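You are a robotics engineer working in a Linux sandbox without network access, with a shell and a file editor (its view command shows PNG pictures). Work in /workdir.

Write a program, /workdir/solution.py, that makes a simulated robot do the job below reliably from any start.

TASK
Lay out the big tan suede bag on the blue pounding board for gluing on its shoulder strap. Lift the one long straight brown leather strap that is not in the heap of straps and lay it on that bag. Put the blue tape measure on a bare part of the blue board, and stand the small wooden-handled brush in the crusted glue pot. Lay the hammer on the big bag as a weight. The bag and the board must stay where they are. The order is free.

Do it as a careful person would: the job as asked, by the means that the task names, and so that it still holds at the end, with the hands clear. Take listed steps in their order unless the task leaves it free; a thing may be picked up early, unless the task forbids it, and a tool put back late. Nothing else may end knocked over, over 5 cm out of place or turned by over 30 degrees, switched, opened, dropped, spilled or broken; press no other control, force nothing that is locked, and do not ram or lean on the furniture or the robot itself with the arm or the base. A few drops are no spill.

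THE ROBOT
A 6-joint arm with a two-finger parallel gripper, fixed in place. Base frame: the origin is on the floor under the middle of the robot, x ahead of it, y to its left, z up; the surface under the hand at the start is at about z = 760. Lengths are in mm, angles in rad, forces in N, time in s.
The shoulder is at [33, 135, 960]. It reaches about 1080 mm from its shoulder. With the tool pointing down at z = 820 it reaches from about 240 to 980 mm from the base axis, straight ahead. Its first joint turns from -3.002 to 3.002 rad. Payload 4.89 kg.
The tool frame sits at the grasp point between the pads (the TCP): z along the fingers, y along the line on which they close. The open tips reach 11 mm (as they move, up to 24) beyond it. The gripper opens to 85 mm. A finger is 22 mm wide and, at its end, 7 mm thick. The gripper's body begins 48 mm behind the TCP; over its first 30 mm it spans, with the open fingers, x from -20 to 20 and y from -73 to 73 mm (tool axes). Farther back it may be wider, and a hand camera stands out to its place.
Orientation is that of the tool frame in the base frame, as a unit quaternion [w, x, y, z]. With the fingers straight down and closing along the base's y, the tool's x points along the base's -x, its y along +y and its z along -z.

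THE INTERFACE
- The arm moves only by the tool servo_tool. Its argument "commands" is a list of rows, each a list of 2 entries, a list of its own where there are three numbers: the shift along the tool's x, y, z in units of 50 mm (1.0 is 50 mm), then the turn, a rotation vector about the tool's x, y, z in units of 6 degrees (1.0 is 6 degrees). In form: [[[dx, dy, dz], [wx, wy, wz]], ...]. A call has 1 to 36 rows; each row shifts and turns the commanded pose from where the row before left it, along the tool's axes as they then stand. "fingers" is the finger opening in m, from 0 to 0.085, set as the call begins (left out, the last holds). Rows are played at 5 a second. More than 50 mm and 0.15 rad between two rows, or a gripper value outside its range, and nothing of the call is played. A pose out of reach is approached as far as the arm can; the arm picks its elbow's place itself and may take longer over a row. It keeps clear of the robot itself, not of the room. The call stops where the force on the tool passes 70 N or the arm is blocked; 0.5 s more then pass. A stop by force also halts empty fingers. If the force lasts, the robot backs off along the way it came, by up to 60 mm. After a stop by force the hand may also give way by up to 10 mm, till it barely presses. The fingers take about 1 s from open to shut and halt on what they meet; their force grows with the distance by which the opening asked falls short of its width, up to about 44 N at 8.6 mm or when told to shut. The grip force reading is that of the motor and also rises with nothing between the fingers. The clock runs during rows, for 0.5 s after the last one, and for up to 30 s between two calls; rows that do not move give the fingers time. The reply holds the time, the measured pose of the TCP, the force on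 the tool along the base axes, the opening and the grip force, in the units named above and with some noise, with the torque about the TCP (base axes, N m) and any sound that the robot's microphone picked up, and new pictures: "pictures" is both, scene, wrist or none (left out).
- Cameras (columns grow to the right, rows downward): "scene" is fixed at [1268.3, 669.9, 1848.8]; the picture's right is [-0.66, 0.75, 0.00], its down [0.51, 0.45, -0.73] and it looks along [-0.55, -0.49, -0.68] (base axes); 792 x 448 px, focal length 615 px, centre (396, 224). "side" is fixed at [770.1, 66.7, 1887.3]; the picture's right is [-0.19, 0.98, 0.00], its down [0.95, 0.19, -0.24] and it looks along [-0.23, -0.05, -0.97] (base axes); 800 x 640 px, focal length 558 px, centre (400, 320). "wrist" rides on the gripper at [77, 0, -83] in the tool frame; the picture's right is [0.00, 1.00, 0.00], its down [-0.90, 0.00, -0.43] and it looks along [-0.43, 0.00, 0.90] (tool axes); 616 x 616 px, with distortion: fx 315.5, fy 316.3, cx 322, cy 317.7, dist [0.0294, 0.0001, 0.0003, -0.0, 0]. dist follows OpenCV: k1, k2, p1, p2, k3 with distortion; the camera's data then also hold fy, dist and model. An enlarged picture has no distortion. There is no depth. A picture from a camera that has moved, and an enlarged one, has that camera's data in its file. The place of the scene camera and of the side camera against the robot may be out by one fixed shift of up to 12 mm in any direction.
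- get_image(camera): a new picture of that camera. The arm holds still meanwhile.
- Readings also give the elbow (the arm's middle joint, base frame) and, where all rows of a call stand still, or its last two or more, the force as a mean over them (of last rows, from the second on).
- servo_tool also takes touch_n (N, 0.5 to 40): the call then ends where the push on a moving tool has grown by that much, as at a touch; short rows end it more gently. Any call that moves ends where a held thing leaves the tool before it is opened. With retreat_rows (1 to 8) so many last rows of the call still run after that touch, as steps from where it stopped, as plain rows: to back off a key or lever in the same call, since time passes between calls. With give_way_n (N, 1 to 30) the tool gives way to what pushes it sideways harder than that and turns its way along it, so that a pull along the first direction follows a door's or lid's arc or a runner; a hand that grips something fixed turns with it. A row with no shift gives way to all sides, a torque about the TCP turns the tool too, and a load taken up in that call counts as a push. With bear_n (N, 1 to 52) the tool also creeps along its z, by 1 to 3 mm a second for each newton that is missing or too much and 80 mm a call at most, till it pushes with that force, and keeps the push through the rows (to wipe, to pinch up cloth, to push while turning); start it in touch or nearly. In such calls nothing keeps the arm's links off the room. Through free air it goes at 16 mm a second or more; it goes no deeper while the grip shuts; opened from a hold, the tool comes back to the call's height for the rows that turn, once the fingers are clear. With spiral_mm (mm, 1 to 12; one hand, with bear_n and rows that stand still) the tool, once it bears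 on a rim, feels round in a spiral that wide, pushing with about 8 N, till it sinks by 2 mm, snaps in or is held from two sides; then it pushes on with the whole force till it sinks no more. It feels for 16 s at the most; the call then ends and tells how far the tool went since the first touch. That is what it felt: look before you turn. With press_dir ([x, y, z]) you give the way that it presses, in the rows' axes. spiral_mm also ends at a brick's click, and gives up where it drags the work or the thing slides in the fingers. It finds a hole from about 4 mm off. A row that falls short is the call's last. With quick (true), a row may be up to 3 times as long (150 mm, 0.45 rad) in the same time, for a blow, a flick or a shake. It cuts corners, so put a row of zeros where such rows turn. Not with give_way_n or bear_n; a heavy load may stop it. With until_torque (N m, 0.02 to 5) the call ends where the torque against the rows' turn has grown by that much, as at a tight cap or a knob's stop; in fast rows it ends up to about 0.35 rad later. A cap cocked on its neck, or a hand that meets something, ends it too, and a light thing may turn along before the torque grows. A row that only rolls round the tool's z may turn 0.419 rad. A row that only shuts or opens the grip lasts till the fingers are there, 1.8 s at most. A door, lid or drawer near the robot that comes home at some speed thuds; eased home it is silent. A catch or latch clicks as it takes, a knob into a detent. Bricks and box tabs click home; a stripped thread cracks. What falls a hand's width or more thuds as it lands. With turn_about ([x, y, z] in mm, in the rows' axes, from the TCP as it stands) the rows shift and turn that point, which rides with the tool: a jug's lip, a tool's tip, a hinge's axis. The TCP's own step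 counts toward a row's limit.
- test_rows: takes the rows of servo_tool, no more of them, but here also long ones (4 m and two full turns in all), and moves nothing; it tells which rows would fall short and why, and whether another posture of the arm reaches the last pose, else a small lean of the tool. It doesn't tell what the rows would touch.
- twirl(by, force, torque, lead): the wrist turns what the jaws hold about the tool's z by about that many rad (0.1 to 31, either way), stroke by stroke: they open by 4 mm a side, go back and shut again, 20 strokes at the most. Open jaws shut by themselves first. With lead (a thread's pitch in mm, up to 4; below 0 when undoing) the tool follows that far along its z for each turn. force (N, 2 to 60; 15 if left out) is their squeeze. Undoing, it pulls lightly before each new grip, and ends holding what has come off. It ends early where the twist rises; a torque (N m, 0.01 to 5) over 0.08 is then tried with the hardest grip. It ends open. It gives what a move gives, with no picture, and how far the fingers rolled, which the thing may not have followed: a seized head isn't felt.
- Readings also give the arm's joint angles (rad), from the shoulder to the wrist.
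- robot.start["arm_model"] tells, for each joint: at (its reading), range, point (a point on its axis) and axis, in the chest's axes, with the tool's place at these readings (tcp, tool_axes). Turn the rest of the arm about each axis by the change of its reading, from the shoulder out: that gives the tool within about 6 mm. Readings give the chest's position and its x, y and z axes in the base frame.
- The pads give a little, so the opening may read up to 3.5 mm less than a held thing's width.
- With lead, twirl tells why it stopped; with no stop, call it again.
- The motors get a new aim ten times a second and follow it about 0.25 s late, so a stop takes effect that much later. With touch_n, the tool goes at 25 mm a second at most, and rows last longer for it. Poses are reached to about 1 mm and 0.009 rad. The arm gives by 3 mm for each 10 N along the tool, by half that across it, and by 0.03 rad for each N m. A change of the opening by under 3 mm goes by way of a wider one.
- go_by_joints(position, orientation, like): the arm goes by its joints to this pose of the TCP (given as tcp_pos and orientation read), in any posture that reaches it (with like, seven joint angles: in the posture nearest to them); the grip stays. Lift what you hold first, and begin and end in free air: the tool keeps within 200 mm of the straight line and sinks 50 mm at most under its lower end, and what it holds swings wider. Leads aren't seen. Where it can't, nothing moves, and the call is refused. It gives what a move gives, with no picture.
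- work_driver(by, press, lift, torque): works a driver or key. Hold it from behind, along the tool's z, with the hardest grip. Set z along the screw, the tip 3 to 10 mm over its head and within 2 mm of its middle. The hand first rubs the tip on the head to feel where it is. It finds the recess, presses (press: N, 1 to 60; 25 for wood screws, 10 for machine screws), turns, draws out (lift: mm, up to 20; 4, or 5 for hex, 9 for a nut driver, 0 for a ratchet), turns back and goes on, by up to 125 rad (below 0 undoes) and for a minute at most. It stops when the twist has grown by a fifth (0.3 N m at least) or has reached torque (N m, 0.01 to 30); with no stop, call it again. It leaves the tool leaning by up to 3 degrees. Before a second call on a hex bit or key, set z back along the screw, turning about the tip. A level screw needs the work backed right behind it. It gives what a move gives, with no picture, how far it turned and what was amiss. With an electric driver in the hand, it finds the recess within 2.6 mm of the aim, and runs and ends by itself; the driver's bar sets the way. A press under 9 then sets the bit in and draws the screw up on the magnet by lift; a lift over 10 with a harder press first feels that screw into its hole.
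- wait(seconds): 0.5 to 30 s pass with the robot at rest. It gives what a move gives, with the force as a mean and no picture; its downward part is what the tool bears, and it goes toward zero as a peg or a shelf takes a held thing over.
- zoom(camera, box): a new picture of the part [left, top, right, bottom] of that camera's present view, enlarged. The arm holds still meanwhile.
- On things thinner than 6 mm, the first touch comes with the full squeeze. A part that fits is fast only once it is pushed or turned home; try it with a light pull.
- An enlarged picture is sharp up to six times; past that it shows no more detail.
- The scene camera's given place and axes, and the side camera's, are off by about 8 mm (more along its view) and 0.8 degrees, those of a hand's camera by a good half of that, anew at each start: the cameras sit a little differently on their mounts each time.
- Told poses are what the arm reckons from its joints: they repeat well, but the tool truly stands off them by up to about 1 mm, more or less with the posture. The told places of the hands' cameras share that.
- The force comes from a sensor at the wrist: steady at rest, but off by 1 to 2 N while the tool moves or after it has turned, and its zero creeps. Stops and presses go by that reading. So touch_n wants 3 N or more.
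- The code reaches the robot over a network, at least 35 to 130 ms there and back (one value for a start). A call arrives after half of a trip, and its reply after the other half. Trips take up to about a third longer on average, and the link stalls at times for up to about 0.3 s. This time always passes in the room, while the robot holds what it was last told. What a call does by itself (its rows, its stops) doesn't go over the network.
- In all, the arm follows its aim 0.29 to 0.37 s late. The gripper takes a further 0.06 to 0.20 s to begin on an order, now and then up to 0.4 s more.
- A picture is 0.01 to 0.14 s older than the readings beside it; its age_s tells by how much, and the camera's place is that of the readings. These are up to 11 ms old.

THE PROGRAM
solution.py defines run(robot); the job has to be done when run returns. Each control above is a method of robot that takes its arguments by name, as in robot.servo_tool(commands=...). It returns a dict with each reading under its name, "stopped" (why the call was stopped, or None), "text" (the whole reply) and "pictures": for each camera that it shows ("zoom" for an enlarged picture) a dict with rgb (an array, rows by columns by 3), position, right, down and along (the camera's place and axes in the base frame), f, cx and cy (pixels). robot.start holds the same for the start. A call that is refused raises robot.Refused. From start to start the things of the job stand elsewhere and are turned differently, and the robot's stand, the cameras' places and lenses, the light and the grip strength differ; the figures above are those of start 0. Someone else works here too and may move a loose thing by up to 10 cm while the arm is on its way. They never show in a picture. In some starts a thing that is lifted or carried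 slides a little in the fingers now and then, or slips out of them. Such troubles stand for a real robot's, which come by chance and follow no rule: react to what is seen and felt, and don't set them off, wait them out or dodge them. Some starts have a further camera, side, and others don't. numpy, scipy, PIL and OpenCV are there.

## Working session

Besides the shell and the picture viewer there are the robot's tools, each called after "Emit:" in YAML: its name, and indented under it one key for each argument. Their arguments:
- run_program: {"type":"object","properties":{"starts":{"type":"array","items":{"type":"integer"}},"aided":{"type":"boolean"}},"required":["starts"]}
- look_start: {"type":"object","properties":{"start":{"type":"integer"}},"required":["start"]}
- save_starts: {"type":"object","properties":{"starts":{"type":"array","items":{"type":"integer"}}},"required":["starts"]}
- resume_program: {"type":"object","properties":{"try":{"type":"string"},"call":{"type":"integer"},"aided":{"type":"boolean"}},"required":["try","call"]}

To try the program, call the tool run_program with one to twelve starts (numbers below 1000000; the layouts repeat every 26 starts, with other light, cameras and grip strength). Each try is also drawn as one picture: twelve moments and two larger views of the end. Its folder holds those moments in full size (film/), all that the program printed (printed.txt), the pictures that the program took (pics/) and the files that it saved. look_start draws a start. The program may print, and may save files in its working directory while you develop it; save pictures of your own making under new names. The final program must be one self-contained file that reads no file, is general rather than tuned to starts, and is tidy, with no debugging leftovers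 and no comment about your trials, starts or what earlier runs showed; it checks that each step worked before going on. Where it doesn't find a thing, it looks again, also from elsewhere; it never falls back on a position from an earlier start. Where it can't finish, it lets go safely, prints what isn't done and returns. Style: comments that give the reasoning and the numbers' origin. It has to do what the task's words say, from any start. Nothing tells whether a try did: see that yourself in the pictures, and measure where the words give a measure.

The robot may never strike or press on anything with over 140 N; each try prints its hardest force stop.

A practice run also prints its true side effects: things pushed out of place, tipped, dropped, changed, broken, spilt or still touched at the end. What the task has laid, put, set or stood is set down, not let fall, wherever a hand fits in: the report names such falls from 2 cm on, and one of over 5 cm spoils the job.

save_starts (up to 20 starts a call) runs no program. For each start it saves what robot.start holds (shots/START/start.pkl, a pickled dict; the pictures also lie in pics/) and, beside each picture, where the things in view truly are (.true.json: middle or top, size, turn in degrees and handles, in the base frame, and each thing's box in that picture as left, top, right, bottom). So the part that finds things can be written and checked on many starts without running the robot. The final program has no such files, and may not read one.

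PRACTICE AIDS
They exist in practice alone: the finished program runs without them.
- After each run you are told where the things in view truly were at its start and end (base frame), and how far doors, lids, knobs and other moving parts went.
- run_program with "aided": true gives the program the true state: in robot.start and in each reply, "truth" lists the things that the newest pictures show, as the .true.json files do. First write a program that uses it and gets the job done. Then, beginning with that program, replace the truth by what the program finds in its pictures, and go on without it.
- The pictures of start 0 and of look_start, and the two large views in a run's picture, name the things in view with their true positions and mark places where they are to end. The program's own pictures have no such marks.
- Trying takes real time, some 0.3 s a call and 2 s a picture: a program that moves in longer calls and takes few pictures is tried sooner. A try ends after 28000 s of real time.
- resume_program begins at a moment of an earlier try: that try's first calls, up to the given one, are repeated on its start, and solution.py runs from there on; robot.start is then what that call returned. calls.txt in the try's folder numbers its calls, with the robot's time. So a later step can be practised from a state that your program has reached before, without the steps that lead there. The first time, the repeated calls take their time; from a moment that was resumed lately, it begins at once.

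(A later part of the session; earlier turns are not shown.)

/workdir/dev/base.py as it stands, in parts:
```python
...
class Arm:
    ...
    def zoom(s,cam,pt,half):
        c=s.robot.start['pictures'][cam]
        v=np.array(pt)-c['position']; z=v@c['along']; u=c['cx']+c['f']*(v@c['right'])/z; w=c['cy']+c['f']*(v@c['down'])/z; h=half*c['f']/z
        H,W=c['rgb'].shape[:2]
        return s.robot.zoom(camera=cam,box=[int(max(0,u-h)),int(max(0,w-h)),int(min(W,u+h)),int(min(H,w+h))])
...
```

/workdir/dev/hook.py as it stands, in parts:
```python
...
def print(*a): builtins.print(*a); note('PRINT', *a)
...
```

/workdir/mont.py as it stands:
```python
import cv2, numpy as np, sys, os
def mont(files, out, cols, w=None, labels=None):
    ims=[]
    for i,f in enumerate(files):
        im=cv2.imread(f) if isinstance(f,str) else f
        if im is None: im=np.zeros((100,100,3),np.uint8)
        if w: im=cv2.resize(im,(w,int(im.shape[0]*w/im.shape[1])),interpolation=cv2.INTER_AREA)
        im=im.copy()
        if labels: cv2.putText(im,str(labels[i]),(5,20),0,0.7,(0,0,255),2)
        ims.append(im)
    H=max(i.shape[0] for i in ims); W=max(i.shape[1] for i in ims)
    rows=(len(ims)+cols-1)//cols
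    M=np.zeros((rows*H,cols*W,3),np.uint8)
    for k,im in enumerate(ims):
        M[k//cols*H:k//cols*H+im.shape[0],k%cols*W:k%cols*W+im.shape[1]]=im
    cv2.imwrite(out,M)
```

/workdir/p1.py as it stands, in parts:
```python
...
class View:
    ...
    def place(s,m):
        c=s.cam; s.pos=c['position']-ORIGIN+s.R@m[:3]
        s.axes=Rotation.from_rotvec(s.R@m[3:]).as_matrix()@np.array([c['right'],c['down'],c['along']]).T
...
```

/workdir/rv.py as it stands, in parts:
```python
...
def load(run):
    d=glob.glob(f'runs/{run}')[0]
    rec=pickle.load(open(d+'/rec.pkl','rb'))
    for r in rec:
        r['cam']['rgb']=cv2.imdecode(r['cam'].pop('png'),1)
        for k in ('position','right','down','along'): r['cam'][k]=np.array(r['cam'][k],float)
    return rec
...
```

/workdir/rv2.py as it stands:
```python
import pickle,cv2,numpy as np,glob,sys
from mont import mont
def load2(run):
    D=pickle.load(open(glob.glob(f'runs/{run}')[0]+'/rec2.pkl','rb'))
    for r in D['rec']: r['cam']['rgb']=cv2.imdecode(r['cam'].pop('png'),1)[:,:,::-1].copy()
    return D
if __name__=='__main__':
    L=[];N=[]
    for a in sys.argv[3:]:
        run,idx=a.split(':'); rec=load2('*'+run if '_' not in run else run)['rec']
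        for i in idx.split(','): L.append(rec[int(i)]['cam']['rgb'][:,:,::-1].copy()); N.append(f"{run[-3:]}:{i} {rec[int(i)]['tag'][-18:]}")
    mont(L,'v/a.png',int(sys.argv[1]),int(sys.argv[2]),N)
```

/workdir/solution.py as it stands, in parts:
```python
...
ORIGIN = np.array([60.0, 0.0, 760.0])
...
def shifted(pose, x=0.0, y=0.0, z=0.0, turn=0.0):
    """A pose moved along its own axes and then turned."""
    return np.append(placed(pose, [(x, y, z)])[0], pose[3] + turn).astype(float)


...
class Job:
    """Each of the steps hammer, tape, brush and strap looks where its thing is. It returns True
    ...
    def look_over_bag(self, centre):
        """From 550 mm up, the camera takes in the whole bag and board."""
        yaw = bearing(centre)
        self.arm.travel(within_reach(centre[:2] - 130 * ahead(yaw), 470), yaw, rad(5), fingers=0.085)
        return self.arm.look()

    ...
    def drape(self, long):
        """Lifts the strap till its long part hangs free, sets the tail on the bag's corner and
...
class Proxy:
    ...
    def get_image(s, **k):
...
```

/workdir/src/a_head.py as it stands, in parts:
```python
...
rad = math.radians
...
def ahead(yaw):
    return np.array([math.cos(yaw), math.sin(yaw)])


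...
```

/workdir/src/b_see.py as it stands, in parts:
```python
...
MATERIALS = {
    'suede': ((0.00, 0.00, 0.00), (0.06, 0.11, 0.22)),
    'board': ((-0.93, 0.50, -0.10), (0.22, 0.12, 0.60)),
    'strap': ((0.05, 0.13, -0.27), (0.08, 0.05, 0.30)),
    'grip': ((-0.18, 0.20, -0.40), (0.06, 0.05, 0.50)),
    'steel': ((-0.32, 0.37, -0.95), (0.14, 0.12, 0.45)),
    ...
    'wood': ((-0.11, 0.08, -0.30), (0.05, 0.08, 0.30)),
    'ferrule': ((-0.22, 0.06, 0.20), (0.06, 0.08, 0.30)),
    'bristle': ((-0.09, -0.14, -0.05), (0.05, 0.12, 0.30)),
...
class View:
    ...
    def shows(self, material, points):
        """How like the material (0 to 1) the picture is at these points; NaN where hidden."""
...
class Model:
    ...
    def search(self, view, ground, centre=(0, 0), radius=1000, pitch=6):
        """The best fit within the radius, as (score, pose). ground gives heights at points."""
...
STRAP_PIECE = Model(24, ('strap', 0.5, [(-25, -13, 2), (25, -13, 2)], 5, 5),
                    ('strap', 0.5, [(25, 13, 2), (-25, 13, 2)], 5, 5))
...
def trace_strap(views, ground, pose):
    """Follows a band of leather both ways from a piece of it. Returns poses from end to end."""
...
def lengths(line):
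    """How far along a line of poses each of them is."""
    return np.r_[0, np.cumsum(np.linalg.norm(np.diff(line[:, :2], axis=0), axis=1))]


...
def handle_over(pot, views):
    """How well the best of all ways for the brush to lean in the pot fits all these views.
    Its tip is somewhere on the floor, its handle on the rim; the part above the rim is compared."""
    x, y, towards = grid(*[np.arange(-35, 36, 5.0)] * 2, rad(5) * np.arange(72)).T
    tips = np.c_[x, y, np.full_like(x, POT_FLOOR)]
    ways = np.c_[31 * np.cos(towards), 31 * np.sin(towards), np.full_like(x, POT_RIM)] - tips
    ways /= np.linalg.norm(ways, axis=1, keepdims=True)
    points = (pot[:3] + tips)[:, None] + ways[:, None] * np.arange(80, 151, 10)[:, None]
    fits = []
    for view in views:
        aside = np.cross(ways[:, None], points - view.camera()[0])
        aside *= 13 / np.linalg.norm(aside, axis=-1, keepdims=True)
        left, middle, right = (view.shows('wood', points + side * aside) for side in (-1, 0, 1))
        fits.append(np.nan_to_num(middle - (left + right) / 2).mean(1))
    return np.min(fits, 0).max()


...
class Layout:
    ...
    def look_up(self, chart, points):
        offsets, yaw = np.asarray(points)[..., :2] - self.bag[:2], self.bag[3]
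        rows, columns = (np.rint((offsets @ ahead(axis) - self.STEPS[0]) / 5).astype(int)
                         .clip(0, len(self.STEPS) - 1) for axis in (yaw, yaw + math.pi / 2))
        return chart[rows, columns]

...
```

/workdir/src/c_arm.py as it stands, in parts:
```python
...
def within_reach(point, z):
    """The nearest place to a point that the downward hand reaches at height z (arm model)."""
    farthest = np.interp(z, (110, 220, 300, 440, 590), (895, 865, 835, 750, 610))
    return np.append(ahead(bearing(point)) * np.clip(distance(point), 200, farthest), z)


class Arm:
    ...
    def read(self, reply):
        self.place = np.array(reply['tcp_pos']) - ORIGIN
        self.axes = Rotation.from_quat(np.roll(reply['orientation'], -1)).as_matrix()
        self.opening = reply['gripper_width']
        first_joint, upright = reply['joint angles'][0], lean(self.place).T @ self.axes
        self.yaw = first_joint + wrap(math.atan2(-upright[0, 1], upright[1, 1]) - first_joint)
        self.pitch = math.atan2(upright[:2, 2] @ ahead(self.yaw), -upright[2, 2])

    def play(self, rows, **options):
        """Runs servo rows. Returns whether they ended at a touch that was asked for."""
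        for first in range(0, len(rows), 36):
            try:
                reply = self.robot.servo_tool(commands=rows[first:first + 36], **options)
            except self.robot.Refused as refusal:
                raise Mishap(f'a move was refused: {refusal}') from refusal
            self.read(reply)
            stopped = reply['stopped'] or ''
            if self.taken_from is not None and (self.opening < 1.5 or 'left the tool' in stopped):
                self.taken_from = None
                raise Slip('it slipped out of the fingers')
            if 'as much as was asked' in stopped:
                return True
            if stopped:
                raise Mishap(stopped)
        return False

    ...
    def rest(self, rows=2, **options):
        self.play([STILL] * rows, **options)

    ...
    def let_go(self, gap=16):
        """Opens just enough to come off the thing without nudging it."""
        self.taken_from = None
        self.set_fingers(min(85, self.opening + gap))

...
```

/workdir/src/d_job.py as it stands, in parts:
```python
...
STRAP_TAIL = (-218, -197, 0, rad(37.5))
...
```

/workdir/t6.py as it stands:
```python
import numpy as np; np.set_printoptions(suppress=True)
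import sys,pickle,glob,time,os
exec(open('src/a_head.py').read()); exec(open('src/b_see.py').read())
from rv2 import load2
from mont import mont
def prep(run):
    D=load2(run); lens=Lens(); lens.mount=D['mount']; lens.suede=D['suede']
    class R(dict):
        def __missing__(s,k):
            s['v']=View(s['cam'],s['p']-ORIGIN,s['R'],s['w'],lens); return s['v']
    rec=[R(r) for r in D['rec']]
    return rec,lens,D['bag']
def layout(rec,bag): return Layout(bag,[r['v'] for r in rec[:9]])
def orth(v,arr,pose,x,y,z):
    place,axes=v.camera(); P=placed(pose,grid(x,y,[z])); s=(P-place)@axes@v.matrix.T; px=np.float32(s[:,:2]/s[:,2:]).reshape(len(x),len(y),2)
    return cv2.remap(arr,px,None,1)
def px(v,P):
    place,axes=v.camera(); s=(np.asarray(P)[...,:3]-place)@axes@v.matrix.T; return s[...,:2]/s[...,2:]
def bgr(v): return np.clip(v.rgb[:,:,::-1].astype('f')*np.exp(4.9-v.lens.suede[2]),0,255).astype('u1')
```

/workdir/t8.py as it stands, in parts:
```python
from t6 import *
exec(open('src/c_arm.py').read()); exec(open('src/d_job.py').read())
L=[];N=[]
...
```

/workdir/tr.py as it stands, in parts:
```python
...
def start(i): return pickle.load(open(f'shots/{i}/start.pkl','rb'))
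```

View /workdir/v/a.png

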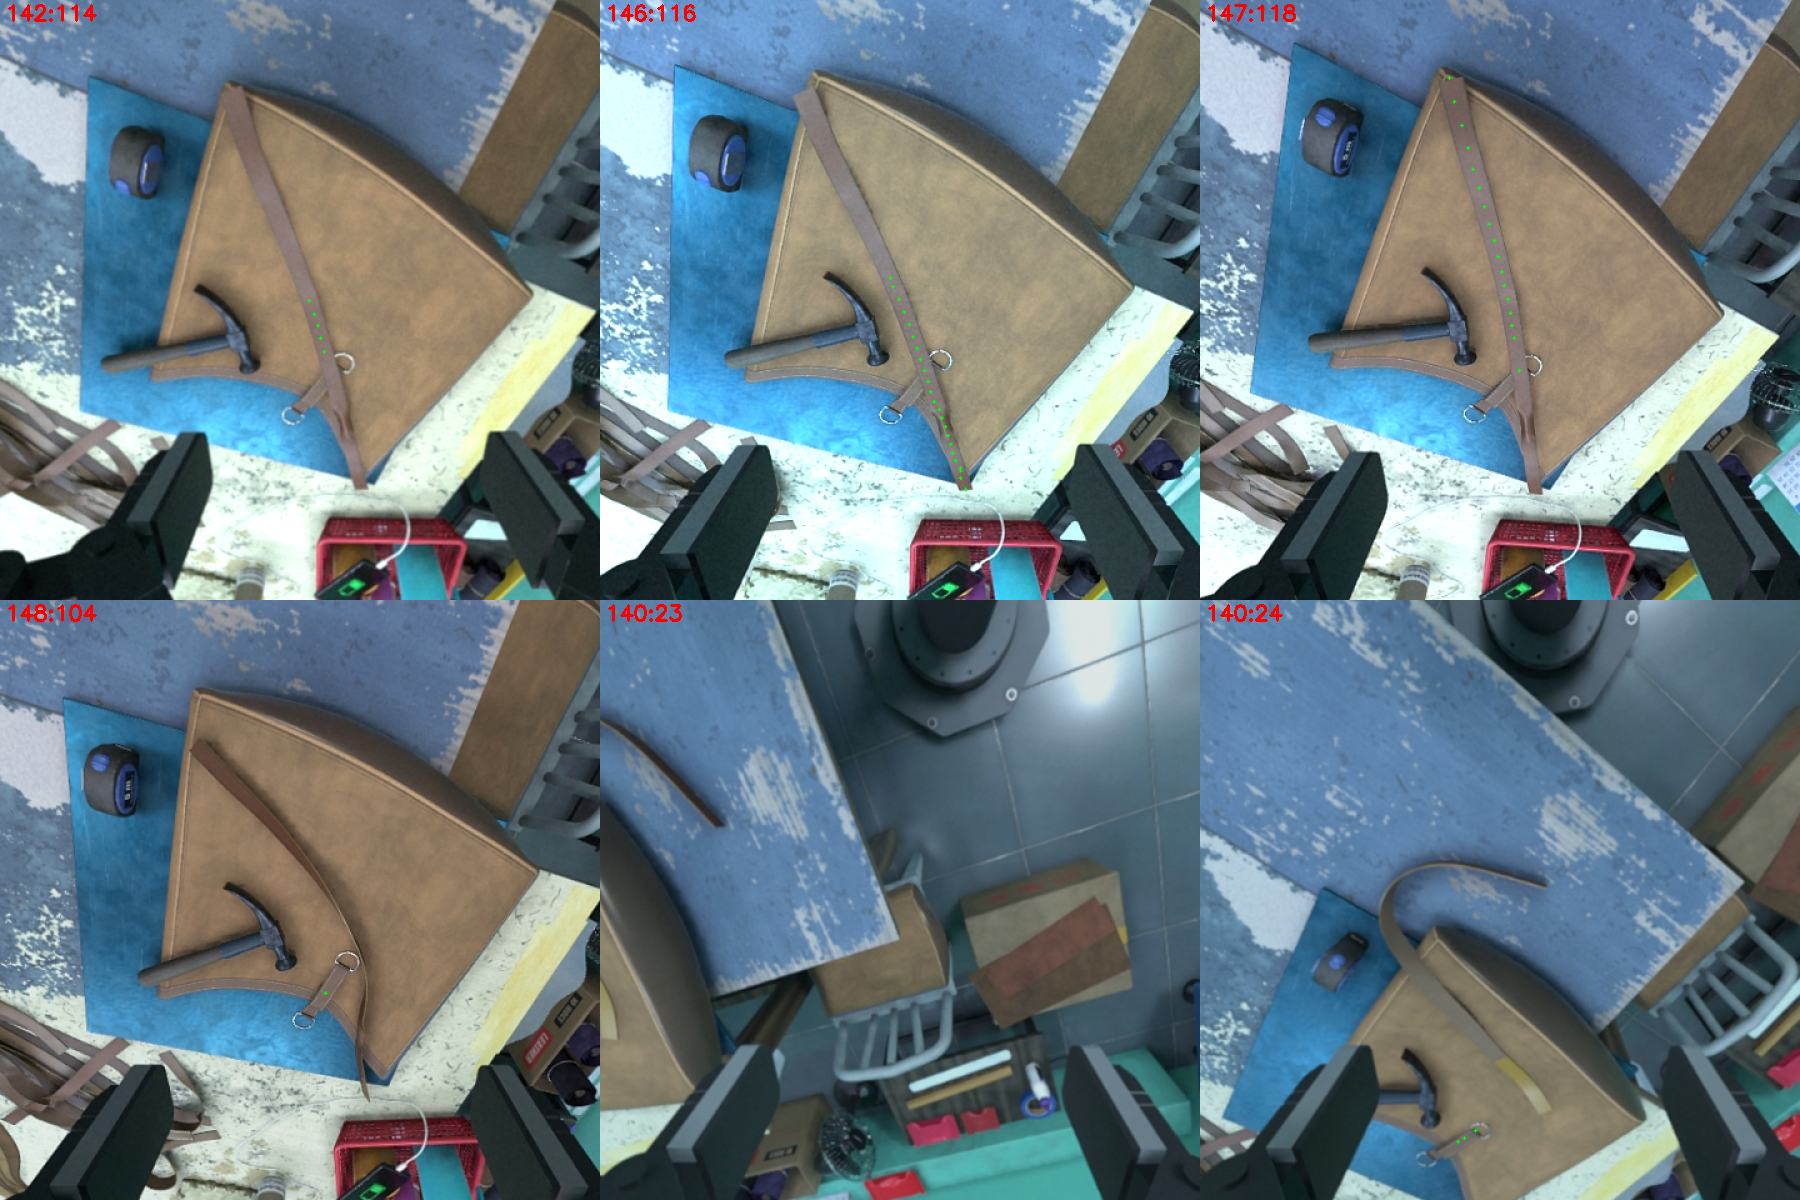

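```bash
cd /workdir && cat > sg.py <<'P'
import re,sys,glob
for d in sorted(sum([glob.glob(f'runs/{a}') for a in sys.argv[1:]],[])):
    L=open(d+'/log.txt').read().split('STEP strap')[1:]
    for part in L:
        rows=re.findall(r'rows(\d+) \[([^\]]*)\] F \[([^\]]*)\] Tq \[[^\]]*\] w (\S+) t (\S+) (.*)',part)
        k=[i for i,r in enumerate(rows) if "'fingers': 0.016" in r[5] and i and float(rows[i-1][3])>30]
        if not k: continue
        k=k[0]; z=lambda r:float(r[1].split()[2])
        print(d[5:],f'touch {z(rows[k-3])} at {z(rows[k-1])} |',' '.join(f"w{r[3]}/F{r[2].split(',')[2].strip()}/z{z(r)}" for r in rows[k:k+2]),'|',' '.join(r[3] for r in rows[k+2:k+12]),'z',z(rows[min(k+10,len(rows)-1)]))
P
python sg.py '020*' '013*' '014*'
```

```text
013_start130 touch 170.2 at 22.7 | w21.5/F2.6/z23.7 w21.5/F2.8/z23.7 | 37.5 37.5 37.5 z 220.4
013_start130 touch 170.1 at 23.7 | w17.2/F-0.8/z24.2 w3.5/F-0.5/z24.2 | 3.5 3.5 3.5 3.5 3.5 3.5 3.5 3.5 3.5 45.2 z 49.4
013_start137 touch 169.7 at 23.7 | w16.3/F2.8/z25.1 w4.8/F2.8/z24.9 | 4.8 4.8 4.8 4.8 4.8 4.8 4.8 4.8 4.8 46.7 z 41.3
014_start131 touch 21.9 at 24.3 | w17.5/F-0.1/z24.4 w5.5/F0.3/z24.6 | 16.0 16.0 z 220.2
014_start132 touch 21.4 at 24.4 | w17.3/F0.6/z24.2 w5.3/F-0.3/z24.4 | 5.3 16.1 16.1 z 219.4
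014_start133 touch 22.0 at 24.8 | w14.8/F0.9/z25.3 w3.6/F2.4/z24.8 | 3.6 3.6 16.0 16.0 z 220.0
014_start134 touch 22.3 at 25.2 | w16.4/F3.6/z26.4 w4.0/F6.9/z26.7 | 4.0 16.0 16.0 z 220.8
014_start135 touch 21.8 at 24.2 | w17.1/F0.8/z24.8 w7.3/F1.3/z24.7 | 23.2 23.2 23.2 z 219.7
014_start135 touch 22.0 at 25.0 | w16.8/F0.1/z25.1 w3.9/F-0.2/z25.0 | 16.0 16.0 z 221.1
014_start138 touch 21.7 at 24.0 | w17.2/F0.1/z24.3 w3.6/F-0.9/z24.4 | 3.6 3.6 15.9 15.9 z 220.2
014_start139 touch 21.8 at 24.3 | w17.2/F1.0/z24.7 w6.4/F-0.7/z24.6 | 6.4 6.4 16.0 16.0 z 219.9
020_start140 touch 21.8 at 24.0 | w18.9/F19.7/z30.6 w6.4/F12.4/z28.2 | 1.6 1.3 17.3 17.3 z 219.7
020_start141 touch 21.7 at 24.7 | w17.2/F3.1/z25.5 w4.1/F2.3/z25.4 | 4.1 4.1 4.1 4.1 4.1 4.1 4.1 4.1 4.1 46.3 z 49.9
020_start142 touch 21.7 at 24.8 | w17.7/F1.6/z25.5 w3.1/F1.9/z26.4 | 3.1 3.1 3.1 3.1 3.1 3.1 3.1 3.1 3.1 45.5 z 52.1
020_start143 touch 21.7 at 25.1 | w16.7/F5.0/z26.0 w3.5/F2.2/z26.4 | 3.5 3.5 3.5 3.5 3.5 3.5 3.5 3.5 3.5 45.1 z 49.3
020_start144 touch 21.7 at 24.1 | w16.8/F1.8/z24.6 w3.3/F0.3/z24.6 | 3.3 3.3 3.3 3.3 3.3 3.3 3.3 3.3 3.3 45.2 z 51.1
020_start145 touch 21.6 at 24.7 | w17.2/F1.0/z24.9 w4.4/F0.1/z24.7 | 4.4 3.2 3.2 3.2 3.2 3.2 3.2 3.2 3.2 45.6 z 52.5
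020_start146 touch 21.6 at 24.2 | w14.8/F15.5/z24.7 w3.6/F0.2/z24.2 | 3.6 3.6 3.6 3.6 3.6 3.6 3.6 3.6 3.6 45.6 z 46.3
020_start147 touch 21.9 at 24.9 | w16.8/F2.4/z25.5 w3.1/F2.1/z25.7 | 3.1 3.1 3.1 3.1 3.1 3.1 3.1 3.1 3.1 45.5 z 49.1
020_start148 touch 21.8 at 24.7 | w17.2/F0.5/z25.0 w4.3/F0.0/z24.9 | 4.3 4.3 4.3 4.3 4.3 4.3 4.3 4.3 4.7 46.0 z 46.3
020_start149 touch 21.9 at 24.1 | w17.2/F-0.2/z24.2 w3.5/F-0.1/z24.3 | 3.5 3.5 3.5 3.5 3.5 3.5 3.5 3.5 3.5 45.6 z 48.7
020_start150 touch 21.6 at 24.2 | w16.1/F3.8/z24.6 w3.7/F2.3/z24.3 | 3.7 3.7 3.7 3.7 3.7 3.7 3.7 3.7 3.9 45.3 z 43.5
020_start151 touch 21.6 at 23.8 | w15.9/F0.4/z24.2 w3.2/F0.1/z24.3 | 3.2 3.2 3.2 3.2 3.2 3.2 3.2 3.2 3.2 44.8 z 48.6
```

```bash
cd /workdir && ls runs/020_start148/film runs/020_start148/pics | head -30; grep -n "STEP strap" -A30 runs/020_start148/log.txt | cut -c1-170 | head -40
```

```text
runs/020_start148/film:
00_0s.png
01_42s.png
02_68s.png
03_105s.png
04_166s.png
05_214s.png
06_299s.png
07_372s.png
08_527s.png
09_733s.png
10_814s.png
11_921s.png

runs/020_start148/pics:
000_scene.json
000_scene.png
000_side.json
000_side.png
000_wrist.json
000_wrist.png
003_wrist.json
003_wrist.png
007_wrist.json
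007_wrist.png
010_wrist.json
010_wrist.png
014_wrist.json
014_wrist.png
017_wrist.json
462:STEP strap
463-   trace 10 views 635 [330. 167.] [ 352. -467.]
464-   trace 10 views 634 [ 352. -467.] [331. 166.]
465-   trace 10 views 635 [334. 167.] [ 352. -467.]
466-   trace 10 views 635 [330. 166.] [ 352. -468.]
467-  384 rows19 [336.4   1.6 223.1] F [-3.2, -1.3, -1.2] Tq [0.18, -0.31, 0.04] w 45.2 t 630.7 {'fingers': 0.045} 
468-  385 rows2 [335.9   1.1 169. ] F [-2.9, -1.7, -0.9] Tq [0.23, -0.28, 0.06] w 45.2 t 631.8  
469-  386 rows2 [335.8   1.2 169.4] F [-2.8, -1.8, -0.9] Tq [0.25, -0.26, 0.06] w 45.2 t 632.9  
470-  pic 103 strap/approach ([340.0, -151.0, 1.0], None, None, 1.0)
471-   trace 1 views 324 [ 340. -156.] [333. 168.]
472-  388 rows1 [336.6   3.5 169.4] F [-2.8, -1.7, -1.0] Tq [0.23, -0.28, 0.04] w 45.2 t 634.1  
473-  389 rows35 [336.8   2.7  29.9] F [-0.3, 0.9, 0.0] Tq [-0.12, -0.04, 0.02] w 45.2 t 641.8 {'touch_n': 4} 
474-  390 rows7 [336.8   2.9  21.8] F [0.0, -0.2, 0.1] Tq [0.06, 0.01, 0.0] w 45.2 t 643.7 {'touch_n': 4} stopped in row 6: the force on the tool changed by as much as wa
475-  391 rows1 [336.7   2.9  26.9] F [0.3, -0.5, -0.5] Tq [0.08, 0.03, -0.01] w 45.2 t 644.6  
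476-  392 rows1 [336.6   3.   24.7] F [-0.1, -0.6, -0.4] Tq [0.09, -0.02, 0.0] w 45.2 t 645.5  
477-  393 rows3 [336.5   3.   25. ] F [-0.2, -0.7, 0.5] Tq [0.08, -0.03, -0.01] w 17.2 t 647.5 {'fingers': 0.016} 
478-  394 rows3 [336.6   3.   24.9] F [0.3, -0.7, 0.0] Tq [0.1, 0.05, -0.03] w 4.3 t 653.6 {'fingers': 0.0} 
479-  395 rows20 [ 340.6 -145.6  585.3] F [0.2, -0.1, -0.8] Tq [0.02, 0.02, -0.01] w 4.3 t 658.3  
480-  396 rows14 [519.1  46.1 585.4] F [0.0, 1.5, -0.2] Tq [-0.17, 0.02, -0.16] w 4.3 t 662.0  
481-  397 rows6 [519.   45.8 585.4] F [0.1, 1.3, -0.6] Tq [-0.13, 0.0, -0.15] w 4.3 t 663.9  
482-  398 rows4 [527.   52.5 524.8] F [0.9, 1.6, -0.2] Tq [-0.19, 0.13, -0.11] w 4.3 t 665.5  
483-  399 rows9 [610.4 116.3 405. ] F [0.6, 1.5, -0.2] Tq [-0.17, 0.1, -0.12] w 4.3 t 668.0  
484-  400 rows15 [735.1 206.8 200.8] F [0.1, 1.7, 0.2] Tq [-0.22, 0.04, -0.16] w 4.3 t 671.7  
485-  401 rows9 [832.  279.5 120. ] F [0.9, 1.1, -0.3] Tq [-0.08, 0.1, -0.09] w 4.3 t 674.3  
486-  402 rows3 [853.  294.6  75.3] F [0.7, 1.0, 0.3] Tq [-0.08, 0.08, -0.09] w 4.3 t 675.6  
487-  403 rows11 [854.8 295.4  46.3] F [0.5, -0.2, 1.2] Tq [0.0, 0.05, 0.01] w 4.7 t 678.0 {'touch_n': 3} stopped in row 9: the force on the tool changed by as much as wa
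488-  404 rows3 [854.5 295.5  46.3] F [1.0, -1.3, -0.4] Tq [-0.06, -0.02, -0.01] w 46.0 t 679.9 {'fingers': 0.046700000000000005} 
489-  405 rows3 [807.2 261.8 145.8] F [0.4, 0.5, -0.2] Tq [-0.05, 0.03, -0.04] w 46.4 t 681.2  
490-RESULT False cpu 1.3
491:STEP strap
492-  406 rows5 [806.7 261.7 220.4] F [0.2, -0.4, -0.3] Tq [0.05, 0.0, 0.03] w 46.4 t 683.0  
493-  407 rows8 [572.1 169.4 470.6] F [0.7, 0.1, 0.1] Tq [-0.02, 0.09, 0.0] w 85.0 t 685.3 {'fingers': 0.085} 
494-  408 rows2 [572.2 169.8 470.7] F [0.8, 0.6, 0.1] Tq [-0.1, 0.11, 0.01] w 85.0 t 686.4  
495-  pic 104 strap/look_over_bag ([750.0, 233.0, 38.0], None, None, 0.62)
496-   fit STRAP_PIECE r150 0.38 [791.6 245.6  26.8] 349 err 
497-   trace 1 views 0 [818. 240.] [818. 240.]
498-  410 rows10 [245.9 339.3 439.3] F [-0.3, -0.8, -0.1] Tq [0.11, -0.03, 0.04] w 85.0 t 689.4 {'fingers': 0.085} 
499-  411 rows2 [246.3 339.4 439.6] F [0.2, -0.7, 0.1] Tq [0.07, 0.01, 0.04] w 85.0 t 690.5  
500-  pic 105 strap/survey ([750.0, 233.0, 38.0], None, None, 0.62)
501-  413 rows6 [399.1 128.8 441.3] F [0.7, 0.3, 0.2] Tq [-0.06, 0.09, 0.02] w 85.0 t 692.8 {'fingers': 0.085} 
```

```bash
cd /workdir && python - <<'P'
def sub(f,a,b):
    s=open(f).read(); assert s.count(a)==1,(f,a,s.count(a)); open(f,'w').write(s.replace(a,b))
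sub('src/c_arm.py',"self.opening < 1.5 or","self.opening < 0.6 or")
P
cat > probe.py <<'P'
# probe.py RUN bodyfile : solution = sources + state of RUN + body
import sys,glob,pickle,numpy as np
D=pickle.load(open(glob.glob(f'runs/{sys.argv[1]}')[0]+'/rec2.pkl','rb'))
s='\n\n\n'.join(open(f).read() for f in sorted(glob.glob('src/*.py')))
s+=f"\nMOUNT=np.array({D['mount'].tolist()}); SUEDE=np.array({np.array(D['suede'],float).tolist()}); BAGPOSE=np.array({np.array(D['bag'],float).tolist()})\n"
s+='''
SHOTS=[]
def shot(robot,point,half=330,tag=''):
    c=robot.start['pictures'].get('scene') or robot.get_image(camera='scene')['pictures']['scene']
    d=np.array(point[:3])+ORIGIN-c['position']; z=d@c['along']; u=c['cx']+c['f']*(d@c['right'])/z; v=c['cy']+c['f']*(d@c['down'])/z; h=half*c['f']/z
    im=robot.zoom(camera='scene',box=[int(max(0,u-h)),int(max(0,v-h)),int(min(791,u+h)),int(min(447,v+h))])['pictures']['zoom']['rgb']
    cv2.imwrite(f'shot{len(SHOTS):02d}.png',im[:,:,::-1]); SHOTS.append(tag)
def setup(robot):
    job=Job(robot); job.arm.lens.mount=MOUNT; job.arm.lens.suede=SUEDE
    class L: bag=BAGPOSE
    job.layout=L; return job
'''+open(sys.argv[2]).read()
compile(s,'s','exec'); open('solution.py','w').write(s)
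P
cat > dev/p_drape.py <<'P'
def run(robot):
    job=setup(robot); arm=job.arm; arm.taken_from=np.append(arm.place,arm.yaw)
    mv=arm.move; c=shifted(BAGPOSE,-120,-120,230)
    def move(*a,**k):
        r=mv(*a,**k); shot(robot,c,420); return r
    arm.move=move
    job.drape(475)
    job.arm.move=mv; v=job.look_over_bag(BAGPOSE); cv2.imwrite('shot99.png',v.rgb[:,:,::-1])
P
python probe.py 020_start148 dev/p_drape.py; sed -n '392,397p' runs/020_start148/calls.txt | cut -c1-150
```

```text
392 645.5 s servo_tool
393 647.5 s servo_tool
394 653.6 s servo_tool
395 658.3 s servo_tool
396 662.0 s servo_tool
397 663.9 s servo_tool
```

Emit:
resume_program:
  try: "020_start148"
  call: 394
  aided: true

```text
start 148: the program ran to its end; ended at 689 s after 33 calls; force stops 0; side effects: none; picture: runs/021_start148/film.png
truly, at the start (base frame, mm): long shoulder strap middle [400.0, -151.0, 761.0], its own corners [[378.0, 169.0, 761.0], [398.0, -471.0, 761.0], [424.0, -470.0, 761.0], [404.0, 169.0, 761.0]], 100% lying open; suede shoulder bag middle [754.0, 212.0, 788.0]; tape measure middle [458.0, -43.0, 793.0], turned 91.0 degrees; pounding board top [825.0, 135.0, 770.0], turned -87.0 degrees; glue brush middle [432.0, -191.0, 765.0], turned 53.0 degrees; crusted glue pot middle [523.0, -464.0, 801.0], turned -102.0 degrees; cobbler's hammer middle [685.0, -408.0, 774.0], turned -90.0 degrees
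truly, at the end (base frame, mm): long shoulder strap middle [817.0, 196.0, 787.0], its own corners [[1028.0, 434.0, 778.0], [596.0, -28.0, 794.0], [616.0, -45.0, 790.0], [1046.0, 416.0, 777.0]], 100% lying open; suede shoulder bag middle [749.0, 215.0, 786.0]; tape measure middle [661.0, -75.0, 803.0], turned 179.0 degrees; pounding board top [825.0, 135.0, 770.0], turned -87.0 degrees; glue brush middle [547.0, -437.0, 868.0], turned -129.0 degrees; crusted glue pot middle [525.0, -462.0, 801.0], turned -102.0 degrees; cobbler's hammer middle [845.0, 53.0, 793.0], turned -54.0 degrees
```

```bash
cd /workdir && cat > sh.py <<'P'
import sys,glob,cv2
from mont import mont
F=sorted(glob.glob(f'runs/{sys.argv[1]}/shot*.png'))
mont([cv2.imread(f) for f in F],'v/a.png',int(sys.argv[2]),int(sys.argv[3]),[f[-6:-4] for f in F])
P
python sh.py 021_start148 4 440
```

```text
(no output)
```

View /workdir/v/a.png

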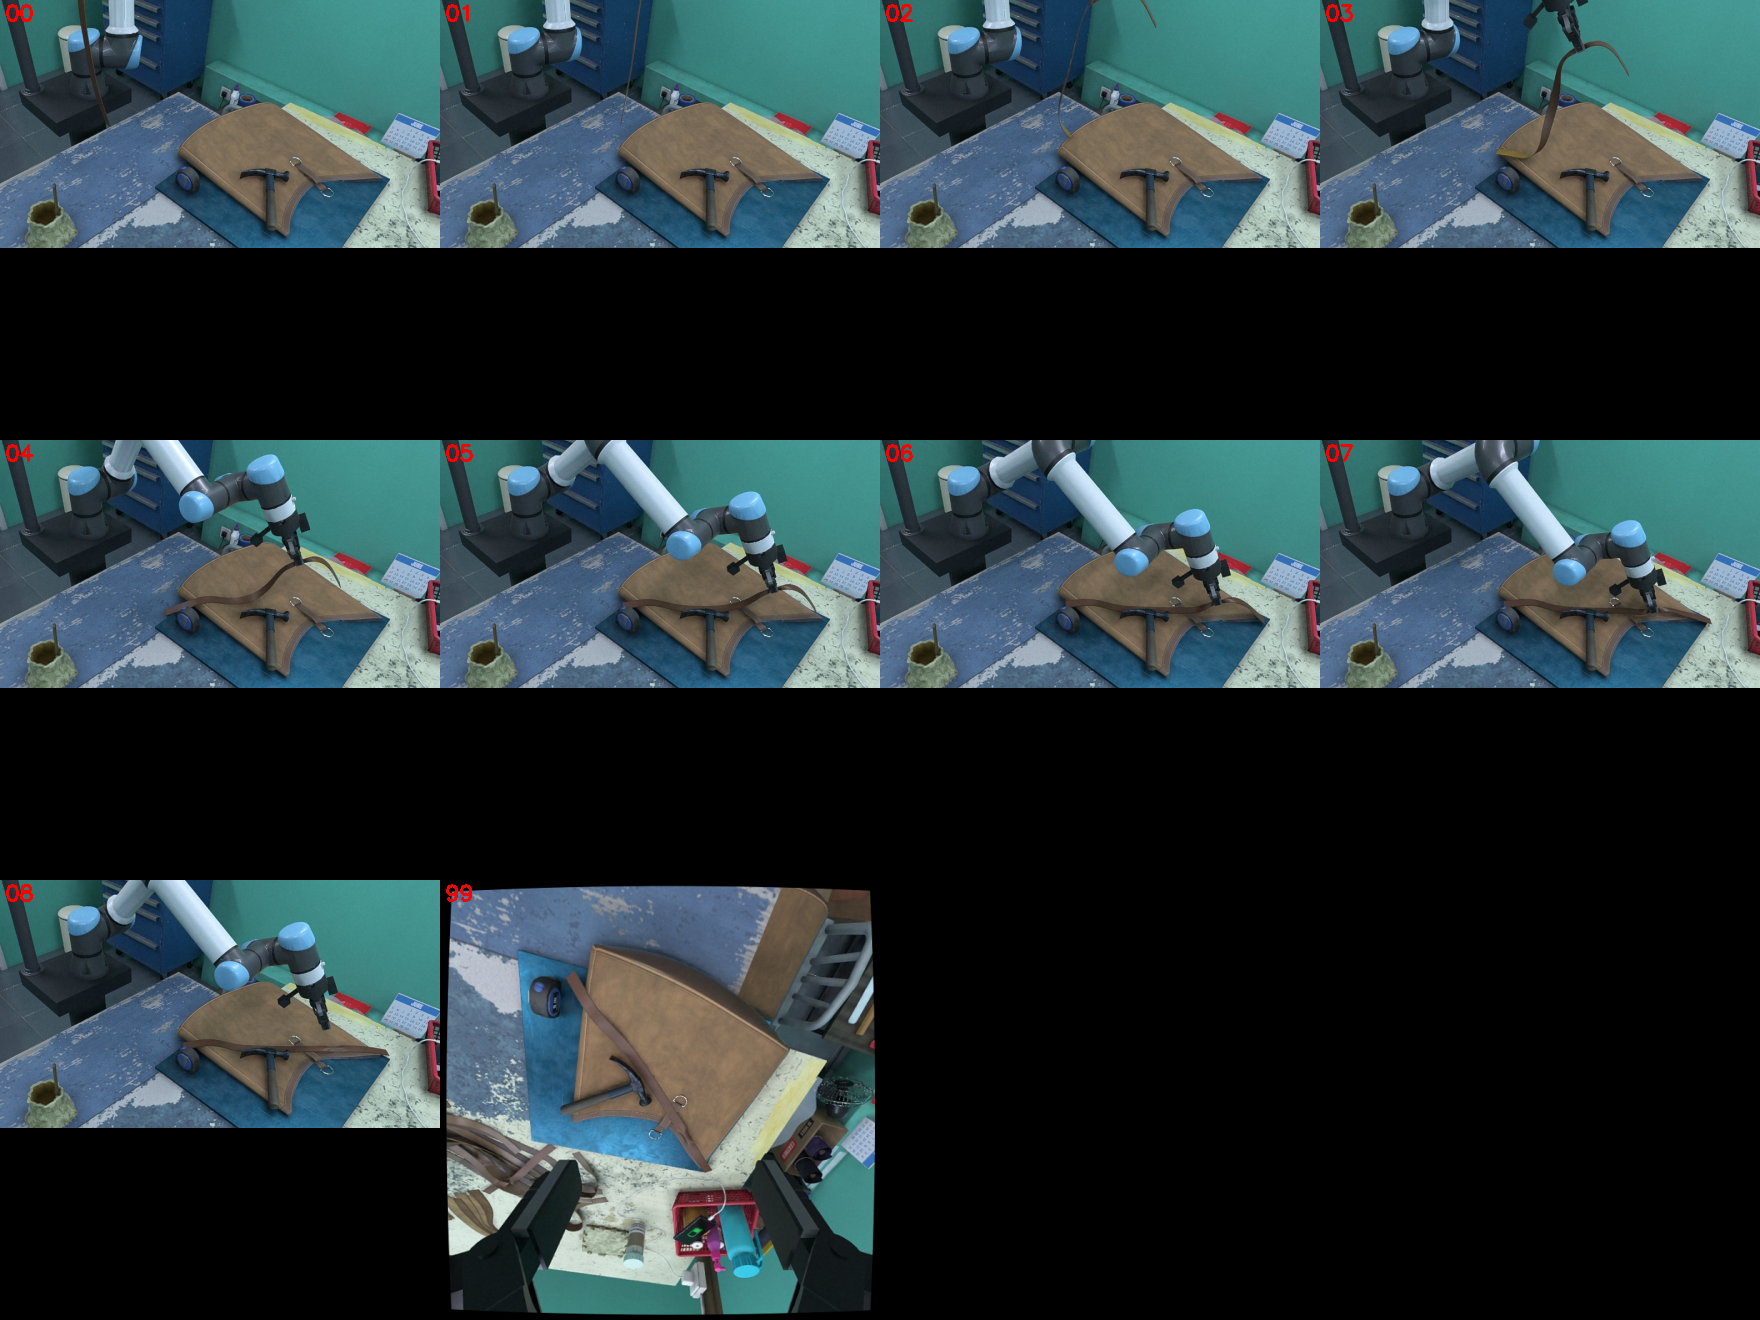

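```bash
cd /workdir && cat > mont.py <<'P'
import cv2,numpy as np
def mont(L,path,cols,width,names=None):
    T=[cv2.resize(i,(width,round(width*i.shape[0]/i.shape[1])),interpolation=cv2.INTER_AREA if i.shape[1]>width else cv2.INTER_CUBIC) for i in L]
    for t,n in zip(T,names or []): cv2.putText(t,str(n),(4,18),0,.6,(0,0,255),2)
    R=[]
    for k in range(0,len(T),cols):
        row=T[k:k+cols]; h=max(t.shape[0] for t in row)
        r=np.hstack([np.pad(t,((0,h-t.shape[0]),(0,0),(0,0))) for t in row]); R.append(np.pad(r,((0,0),(0,cols*width-r.shape[1]),(0,0))))
    cv2.imwrite(path,np.vstack(R))
P
cat > dev/p_drape.py <<'P'
def run(robot):
    job=setup(robot); arm=job.arm; arm.taken_from=np.append(arm.place,arm.yaw); long=475
    c=shifted(BAGPOSE,-120,-120,150); tail=shifted(BAGPOSE,*STRAP_TAIL); top=long+110
    arm.move(within_reach(arm.place[:2] - 150 * ahead(arm.yaw), top), step=30)
    arm.move(shifted(tail, 10, z=top), tail[3], rad(32), step=20)
    arm.rest(6)
    for way, z in ((10,long+45),(130,long+35),(235, long - 70), (long - 120, 220), (long - 30, 120), (long - 3, 75)):
        arm.move(shifted(tail, way, z=z), step=18); shot(robot,c,300)
    arm.move(shifted(tail, long, z=25), step=5, touch_n=3)
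    arm.let_go(42)
    arm.move(shifted(tail, long - 60, z=arm.place[2] + 100))
    v=job.look_over_bag(BAGPOSE); cv2.imwrite('shot99.png',v.rgb[60:400,:,::-1])
P
python probe.py 020_start148 dev/p_drape.py
```

```text
(no output)
```

Emit:
resume_program:
  try: "020_start148"
  call: 394

```text
start 148: the program ran to its end; ended at 689 s after 28 calls; force stops 0; side effects: none; picture: runs/022_start148/film.png
truly, at the start (base frame, mm): long shoulder strap middle [400.0, -151.0, 761.0], its own corners [[378.0, 169.0, 761.0], [398.0, -471.0, 761.0], [424.0, -470.0, 761.0], [404.0, 169.0, 761.0]], 100% lying open; suede shoulder bag middle [754.0, 212.0, 788.0]; tape measure middle [458.0, -43.0, 793.0], turned 91.0 degrees; pounding board top [825.0, 135.0, 770.0], turned -87.0 degrees; glue brush middle [432.0, -191.0, 765.0], turned 53.0 degrees; crusted glue pot middle [523.0, -464.0, 801.0], turned -102.0 degrees; cobbler's hammer middle [685.0, -408.0, 774.0], turned -90.0 degrees
truly, at the end (base frame, mm): long shoulder strap middle [805.0, 212.0, 791.0], its own corners [[1057.0, 406.0, 780.0], [547.0, 32.0, 833.0], [561.0, 12.0, 827.0], [1071.0, 385.0, 777.0]], 100% lying open; suede shoulder bag middle [754.0, 212.0, 786.0]; tape measure middle [661.0, -75.0, 803.0], turned 179.0 degrees; pounding board top [825.0, 135.0, 770.0], turned -87.0 degrees; glue brush middle [547.0, -437.0, 868.0], turned -129.0 degrees; crusted glue pot middle [525.0, -462.0, 801.0], turned -102.0 degrees; cobbler's hammer middle [845.0, 47.0, 793.0], turned -55.0 degrees
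```

```bash
cd /workdir && python sh.py 022_start148 4 440
```

```text
(no output)
```

View /workdir/v/a.png

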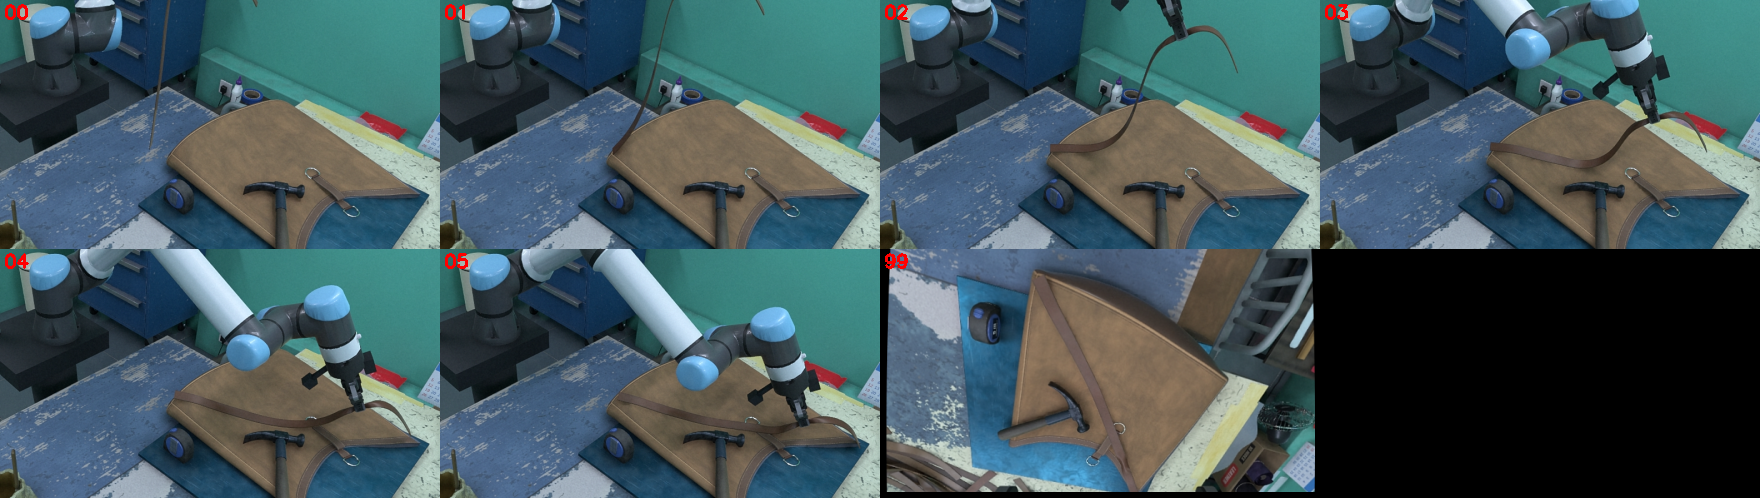

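```bash
cd /workdir && python - <<'P'
def sub(f,a,b):
    s=open(f).read(); assert s.count(a)==1,(f,a,s.count(a)); open(f,'w').write(s.replace(a,b))
f='src/b_see.py'
sub(f,"""    'ferrule':""","""    'upright wood': ((-0.13, -0.02, -0.65), (0.09, 0.13, 0.45)),
    'ferrule':""")
sub(f,"view.shows('wood', points + side","view.shows('upright wood', points + side")
P
cat > t12.py <<'P'
from t6 import *
from multiprocessing import Pool
def one(s):
    rec,lens,bag=prep(f'020_start{s}'); o=f'{s} '
    pot=np.r_[(np.array(rec[-1]['T']['crusted glue pot']['centre'])-ORIGIN)[:2],0]
    pot0=np.r_[(np.array(rec[8]['T']['crusted glue pot']['centre'])-ORIGIN)[:2],0]
    idx=[i for i,r in enumerate(rec) if r['tag']=='brush' and r['w']>80][:2]
    o+=' '.join(f"{handle_over(pot,[rec[i]['v']]):.2f}" for i in idx)+f" both {handle_over(pot,[rec[i]['v'] for i in idx]):.2f}"
    def near(I): return sorted(I,key=lambda i:np.linalg.norm(px(rec[i]['v'],pot)-(320,250)))[:2]
    I=[i for i,r in enumerate(rec) if 'survey' in r['tag'] and i>idx[0]][:10]
    if I: o+=f" survey pos {handle_over(pot,[rec[i]['v'] for i in near(I)]):.2f}"
    o+=f" neg {handle_over(pot0,[rec[i]['v'] for i in near(range(8))]):.2f}"
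    I=[i for i,r in enumerate(rec) if r['tag']=='brush/find'][:1]
    o+=f" neg1 {handle_over(pot0,[rec[i]['v'] for i in I]):.2f}"
    lay=layout(rec,bag); I=[i for i,r in enumerate(rec) if r['tag']=='strap/look_over_bag']
    for mat in [((0.05, 0.13, -0.27), (0.08, 0.05, 0.30)),((0.03, 0.14, -0.20), (0.08, 0.055, 0.40)),((0.02, 0.15, -0.18), (0.09, 0.06, 0.40))]:
        MATERIALS['strap']=mat; o+=' |'
        for r in rec:
            if 'v' in r: r['v'].likeness.pop('strap',None)
        for i in I[:1]:
            v=rec[i]['v']; sc,p=STRAP_PIECE.search(v,lay.ground,bag,150,8); l=trace_strap([v],lay.ground,p)
            o+=f' {sc:.2f} {lengths(l)[-1]:.0f} in{20*(lay.look_up(lay.in_bag,l)>0).sum()}'
        V=[r['v'] for r in rec[:8]]; F=sorted([STRAP_PIECE.search(v,lay.ground,pitch=12) for v in V],key=lambda f:-f[0])[:3]
        o+=' b '+','.join(f'{lengths(trace_strap(V,lay.ground,p))[-1]:.0f}' for sc,p in F)+f' {F[0][0]:.2f}'
    return o
with Pool(4) as P:
    for o in P.imap(one,range(140,152)): print(o,flush=True)
P
nproc; OMP_NUM_THREADS=1 python t12.py
```

```text
2
140 0.55 0.69 both 0.52 survey pos 0.64 neg 0.35 neg1 0.40 | b 636,638,638 0.62 | b 638,638,636 0.62 | b 638,639,637 0.68
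141 0.93 0.50 both 0.36 survey pos 0.51 neg 0.17 neg1 0.37 | 0.57 647 in520 b 639,637,637 0.66 | 0.71 655 in520 b 637,637,637 0.68 | 0.69 459 in460 b 636,638,638 0.70
142 0.71 0.68 both 0.44 survey pos 0.29 neg 0.28 neg1 0.54 | 0.50 86 in100 b 636,636,638 0.68 | 0.69 652 in500 b 637,635,637 0.72 | 0.75 654 in520 b 637,637,635 0.72
143 0.71 0.45 both 0.37 survey pos 0.43 neg 0.24 neg1 0.33 | 0.75 652 in520 b 637,637,636 0.71 | 0.79 652 in500 b 635,636,637 0.71 | 0.79 656 in500 b 639,637,637 0.75
144 0.81 0.53 both 0.37 survey pos 0.48 neg 0.26 neg1 0.32 | 0.68 647 in540 b 635,634,635 0.58 | 0.78 651 in560 b 637,635,637 0.61 | 0.76 657 in580 b 637,635,636 0.65
145 0.81 0.46 both 0.46 survey pos 0.42 neg 0.18 neg1 0.32 | 0.70 653 in560 b 638,637,635 0.70 | 0.79 651 in580 b 637,639,636 0.73 | 0.81 652 in580 b 639,638,637 0.77
146 0.86 0.44 both 0.32 survey pos 0.32 neg 0.29 neg1 0.24 | 0.65 648 in580 b 636,636,638 0.70 | 0.76 649 in580 b 637,637,637 0.71 | 0.79 651 in580 b 637,639,639 0.73
147 0.73 0.46 both 0.32 survey pos 0.18 neg 0.18 neg1 0.35 | 0.47 356 in340 b 635,634,632 0.59 | 0.67 653 in500 b 634,636,636 0.60 | 0.74 651 in500 b 635,635,635 0.66
148 0.88 0.56 both 0.43 survey pos 0.33 neg 0.31 neg1 0.35 | 0.39 0 in20 b 638,637,635 0.72 | 0.54 106 in40 b 637,636,637 0.75 | 0.62 106 in60 b 637,637,637 0.76
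149 0.86 0.72 both 0.65 survey pos 0.56 neg 0.20 neg1 0.32 | 0.77 653 in560 b 638,637,636 0.70 | 0.72 652 in540 b 637,638,638 0.75 | 0.73 653 in520 b 637,639,637 0.78
150 0.91 0.47 both 0.47 survey pos 0.57 neg 0.24 neg1 0.37 | 0.77 651 in580 b 638,636,362 0.73 | 0.75 651 in580 b 638,638,639 0.76 | 0.78 653 in580 b 638,637,637 0.67
151 0.88 0.67 both 0.38 survey pos 0.57 neg 0.30 neg1 0.34 | 0.74 650 in460 b 637,637,636 0.59 | 0.74 650 in460 b 637,636,636 0.64 | 0.75 651 in480 b 637,638,638 0.68
```

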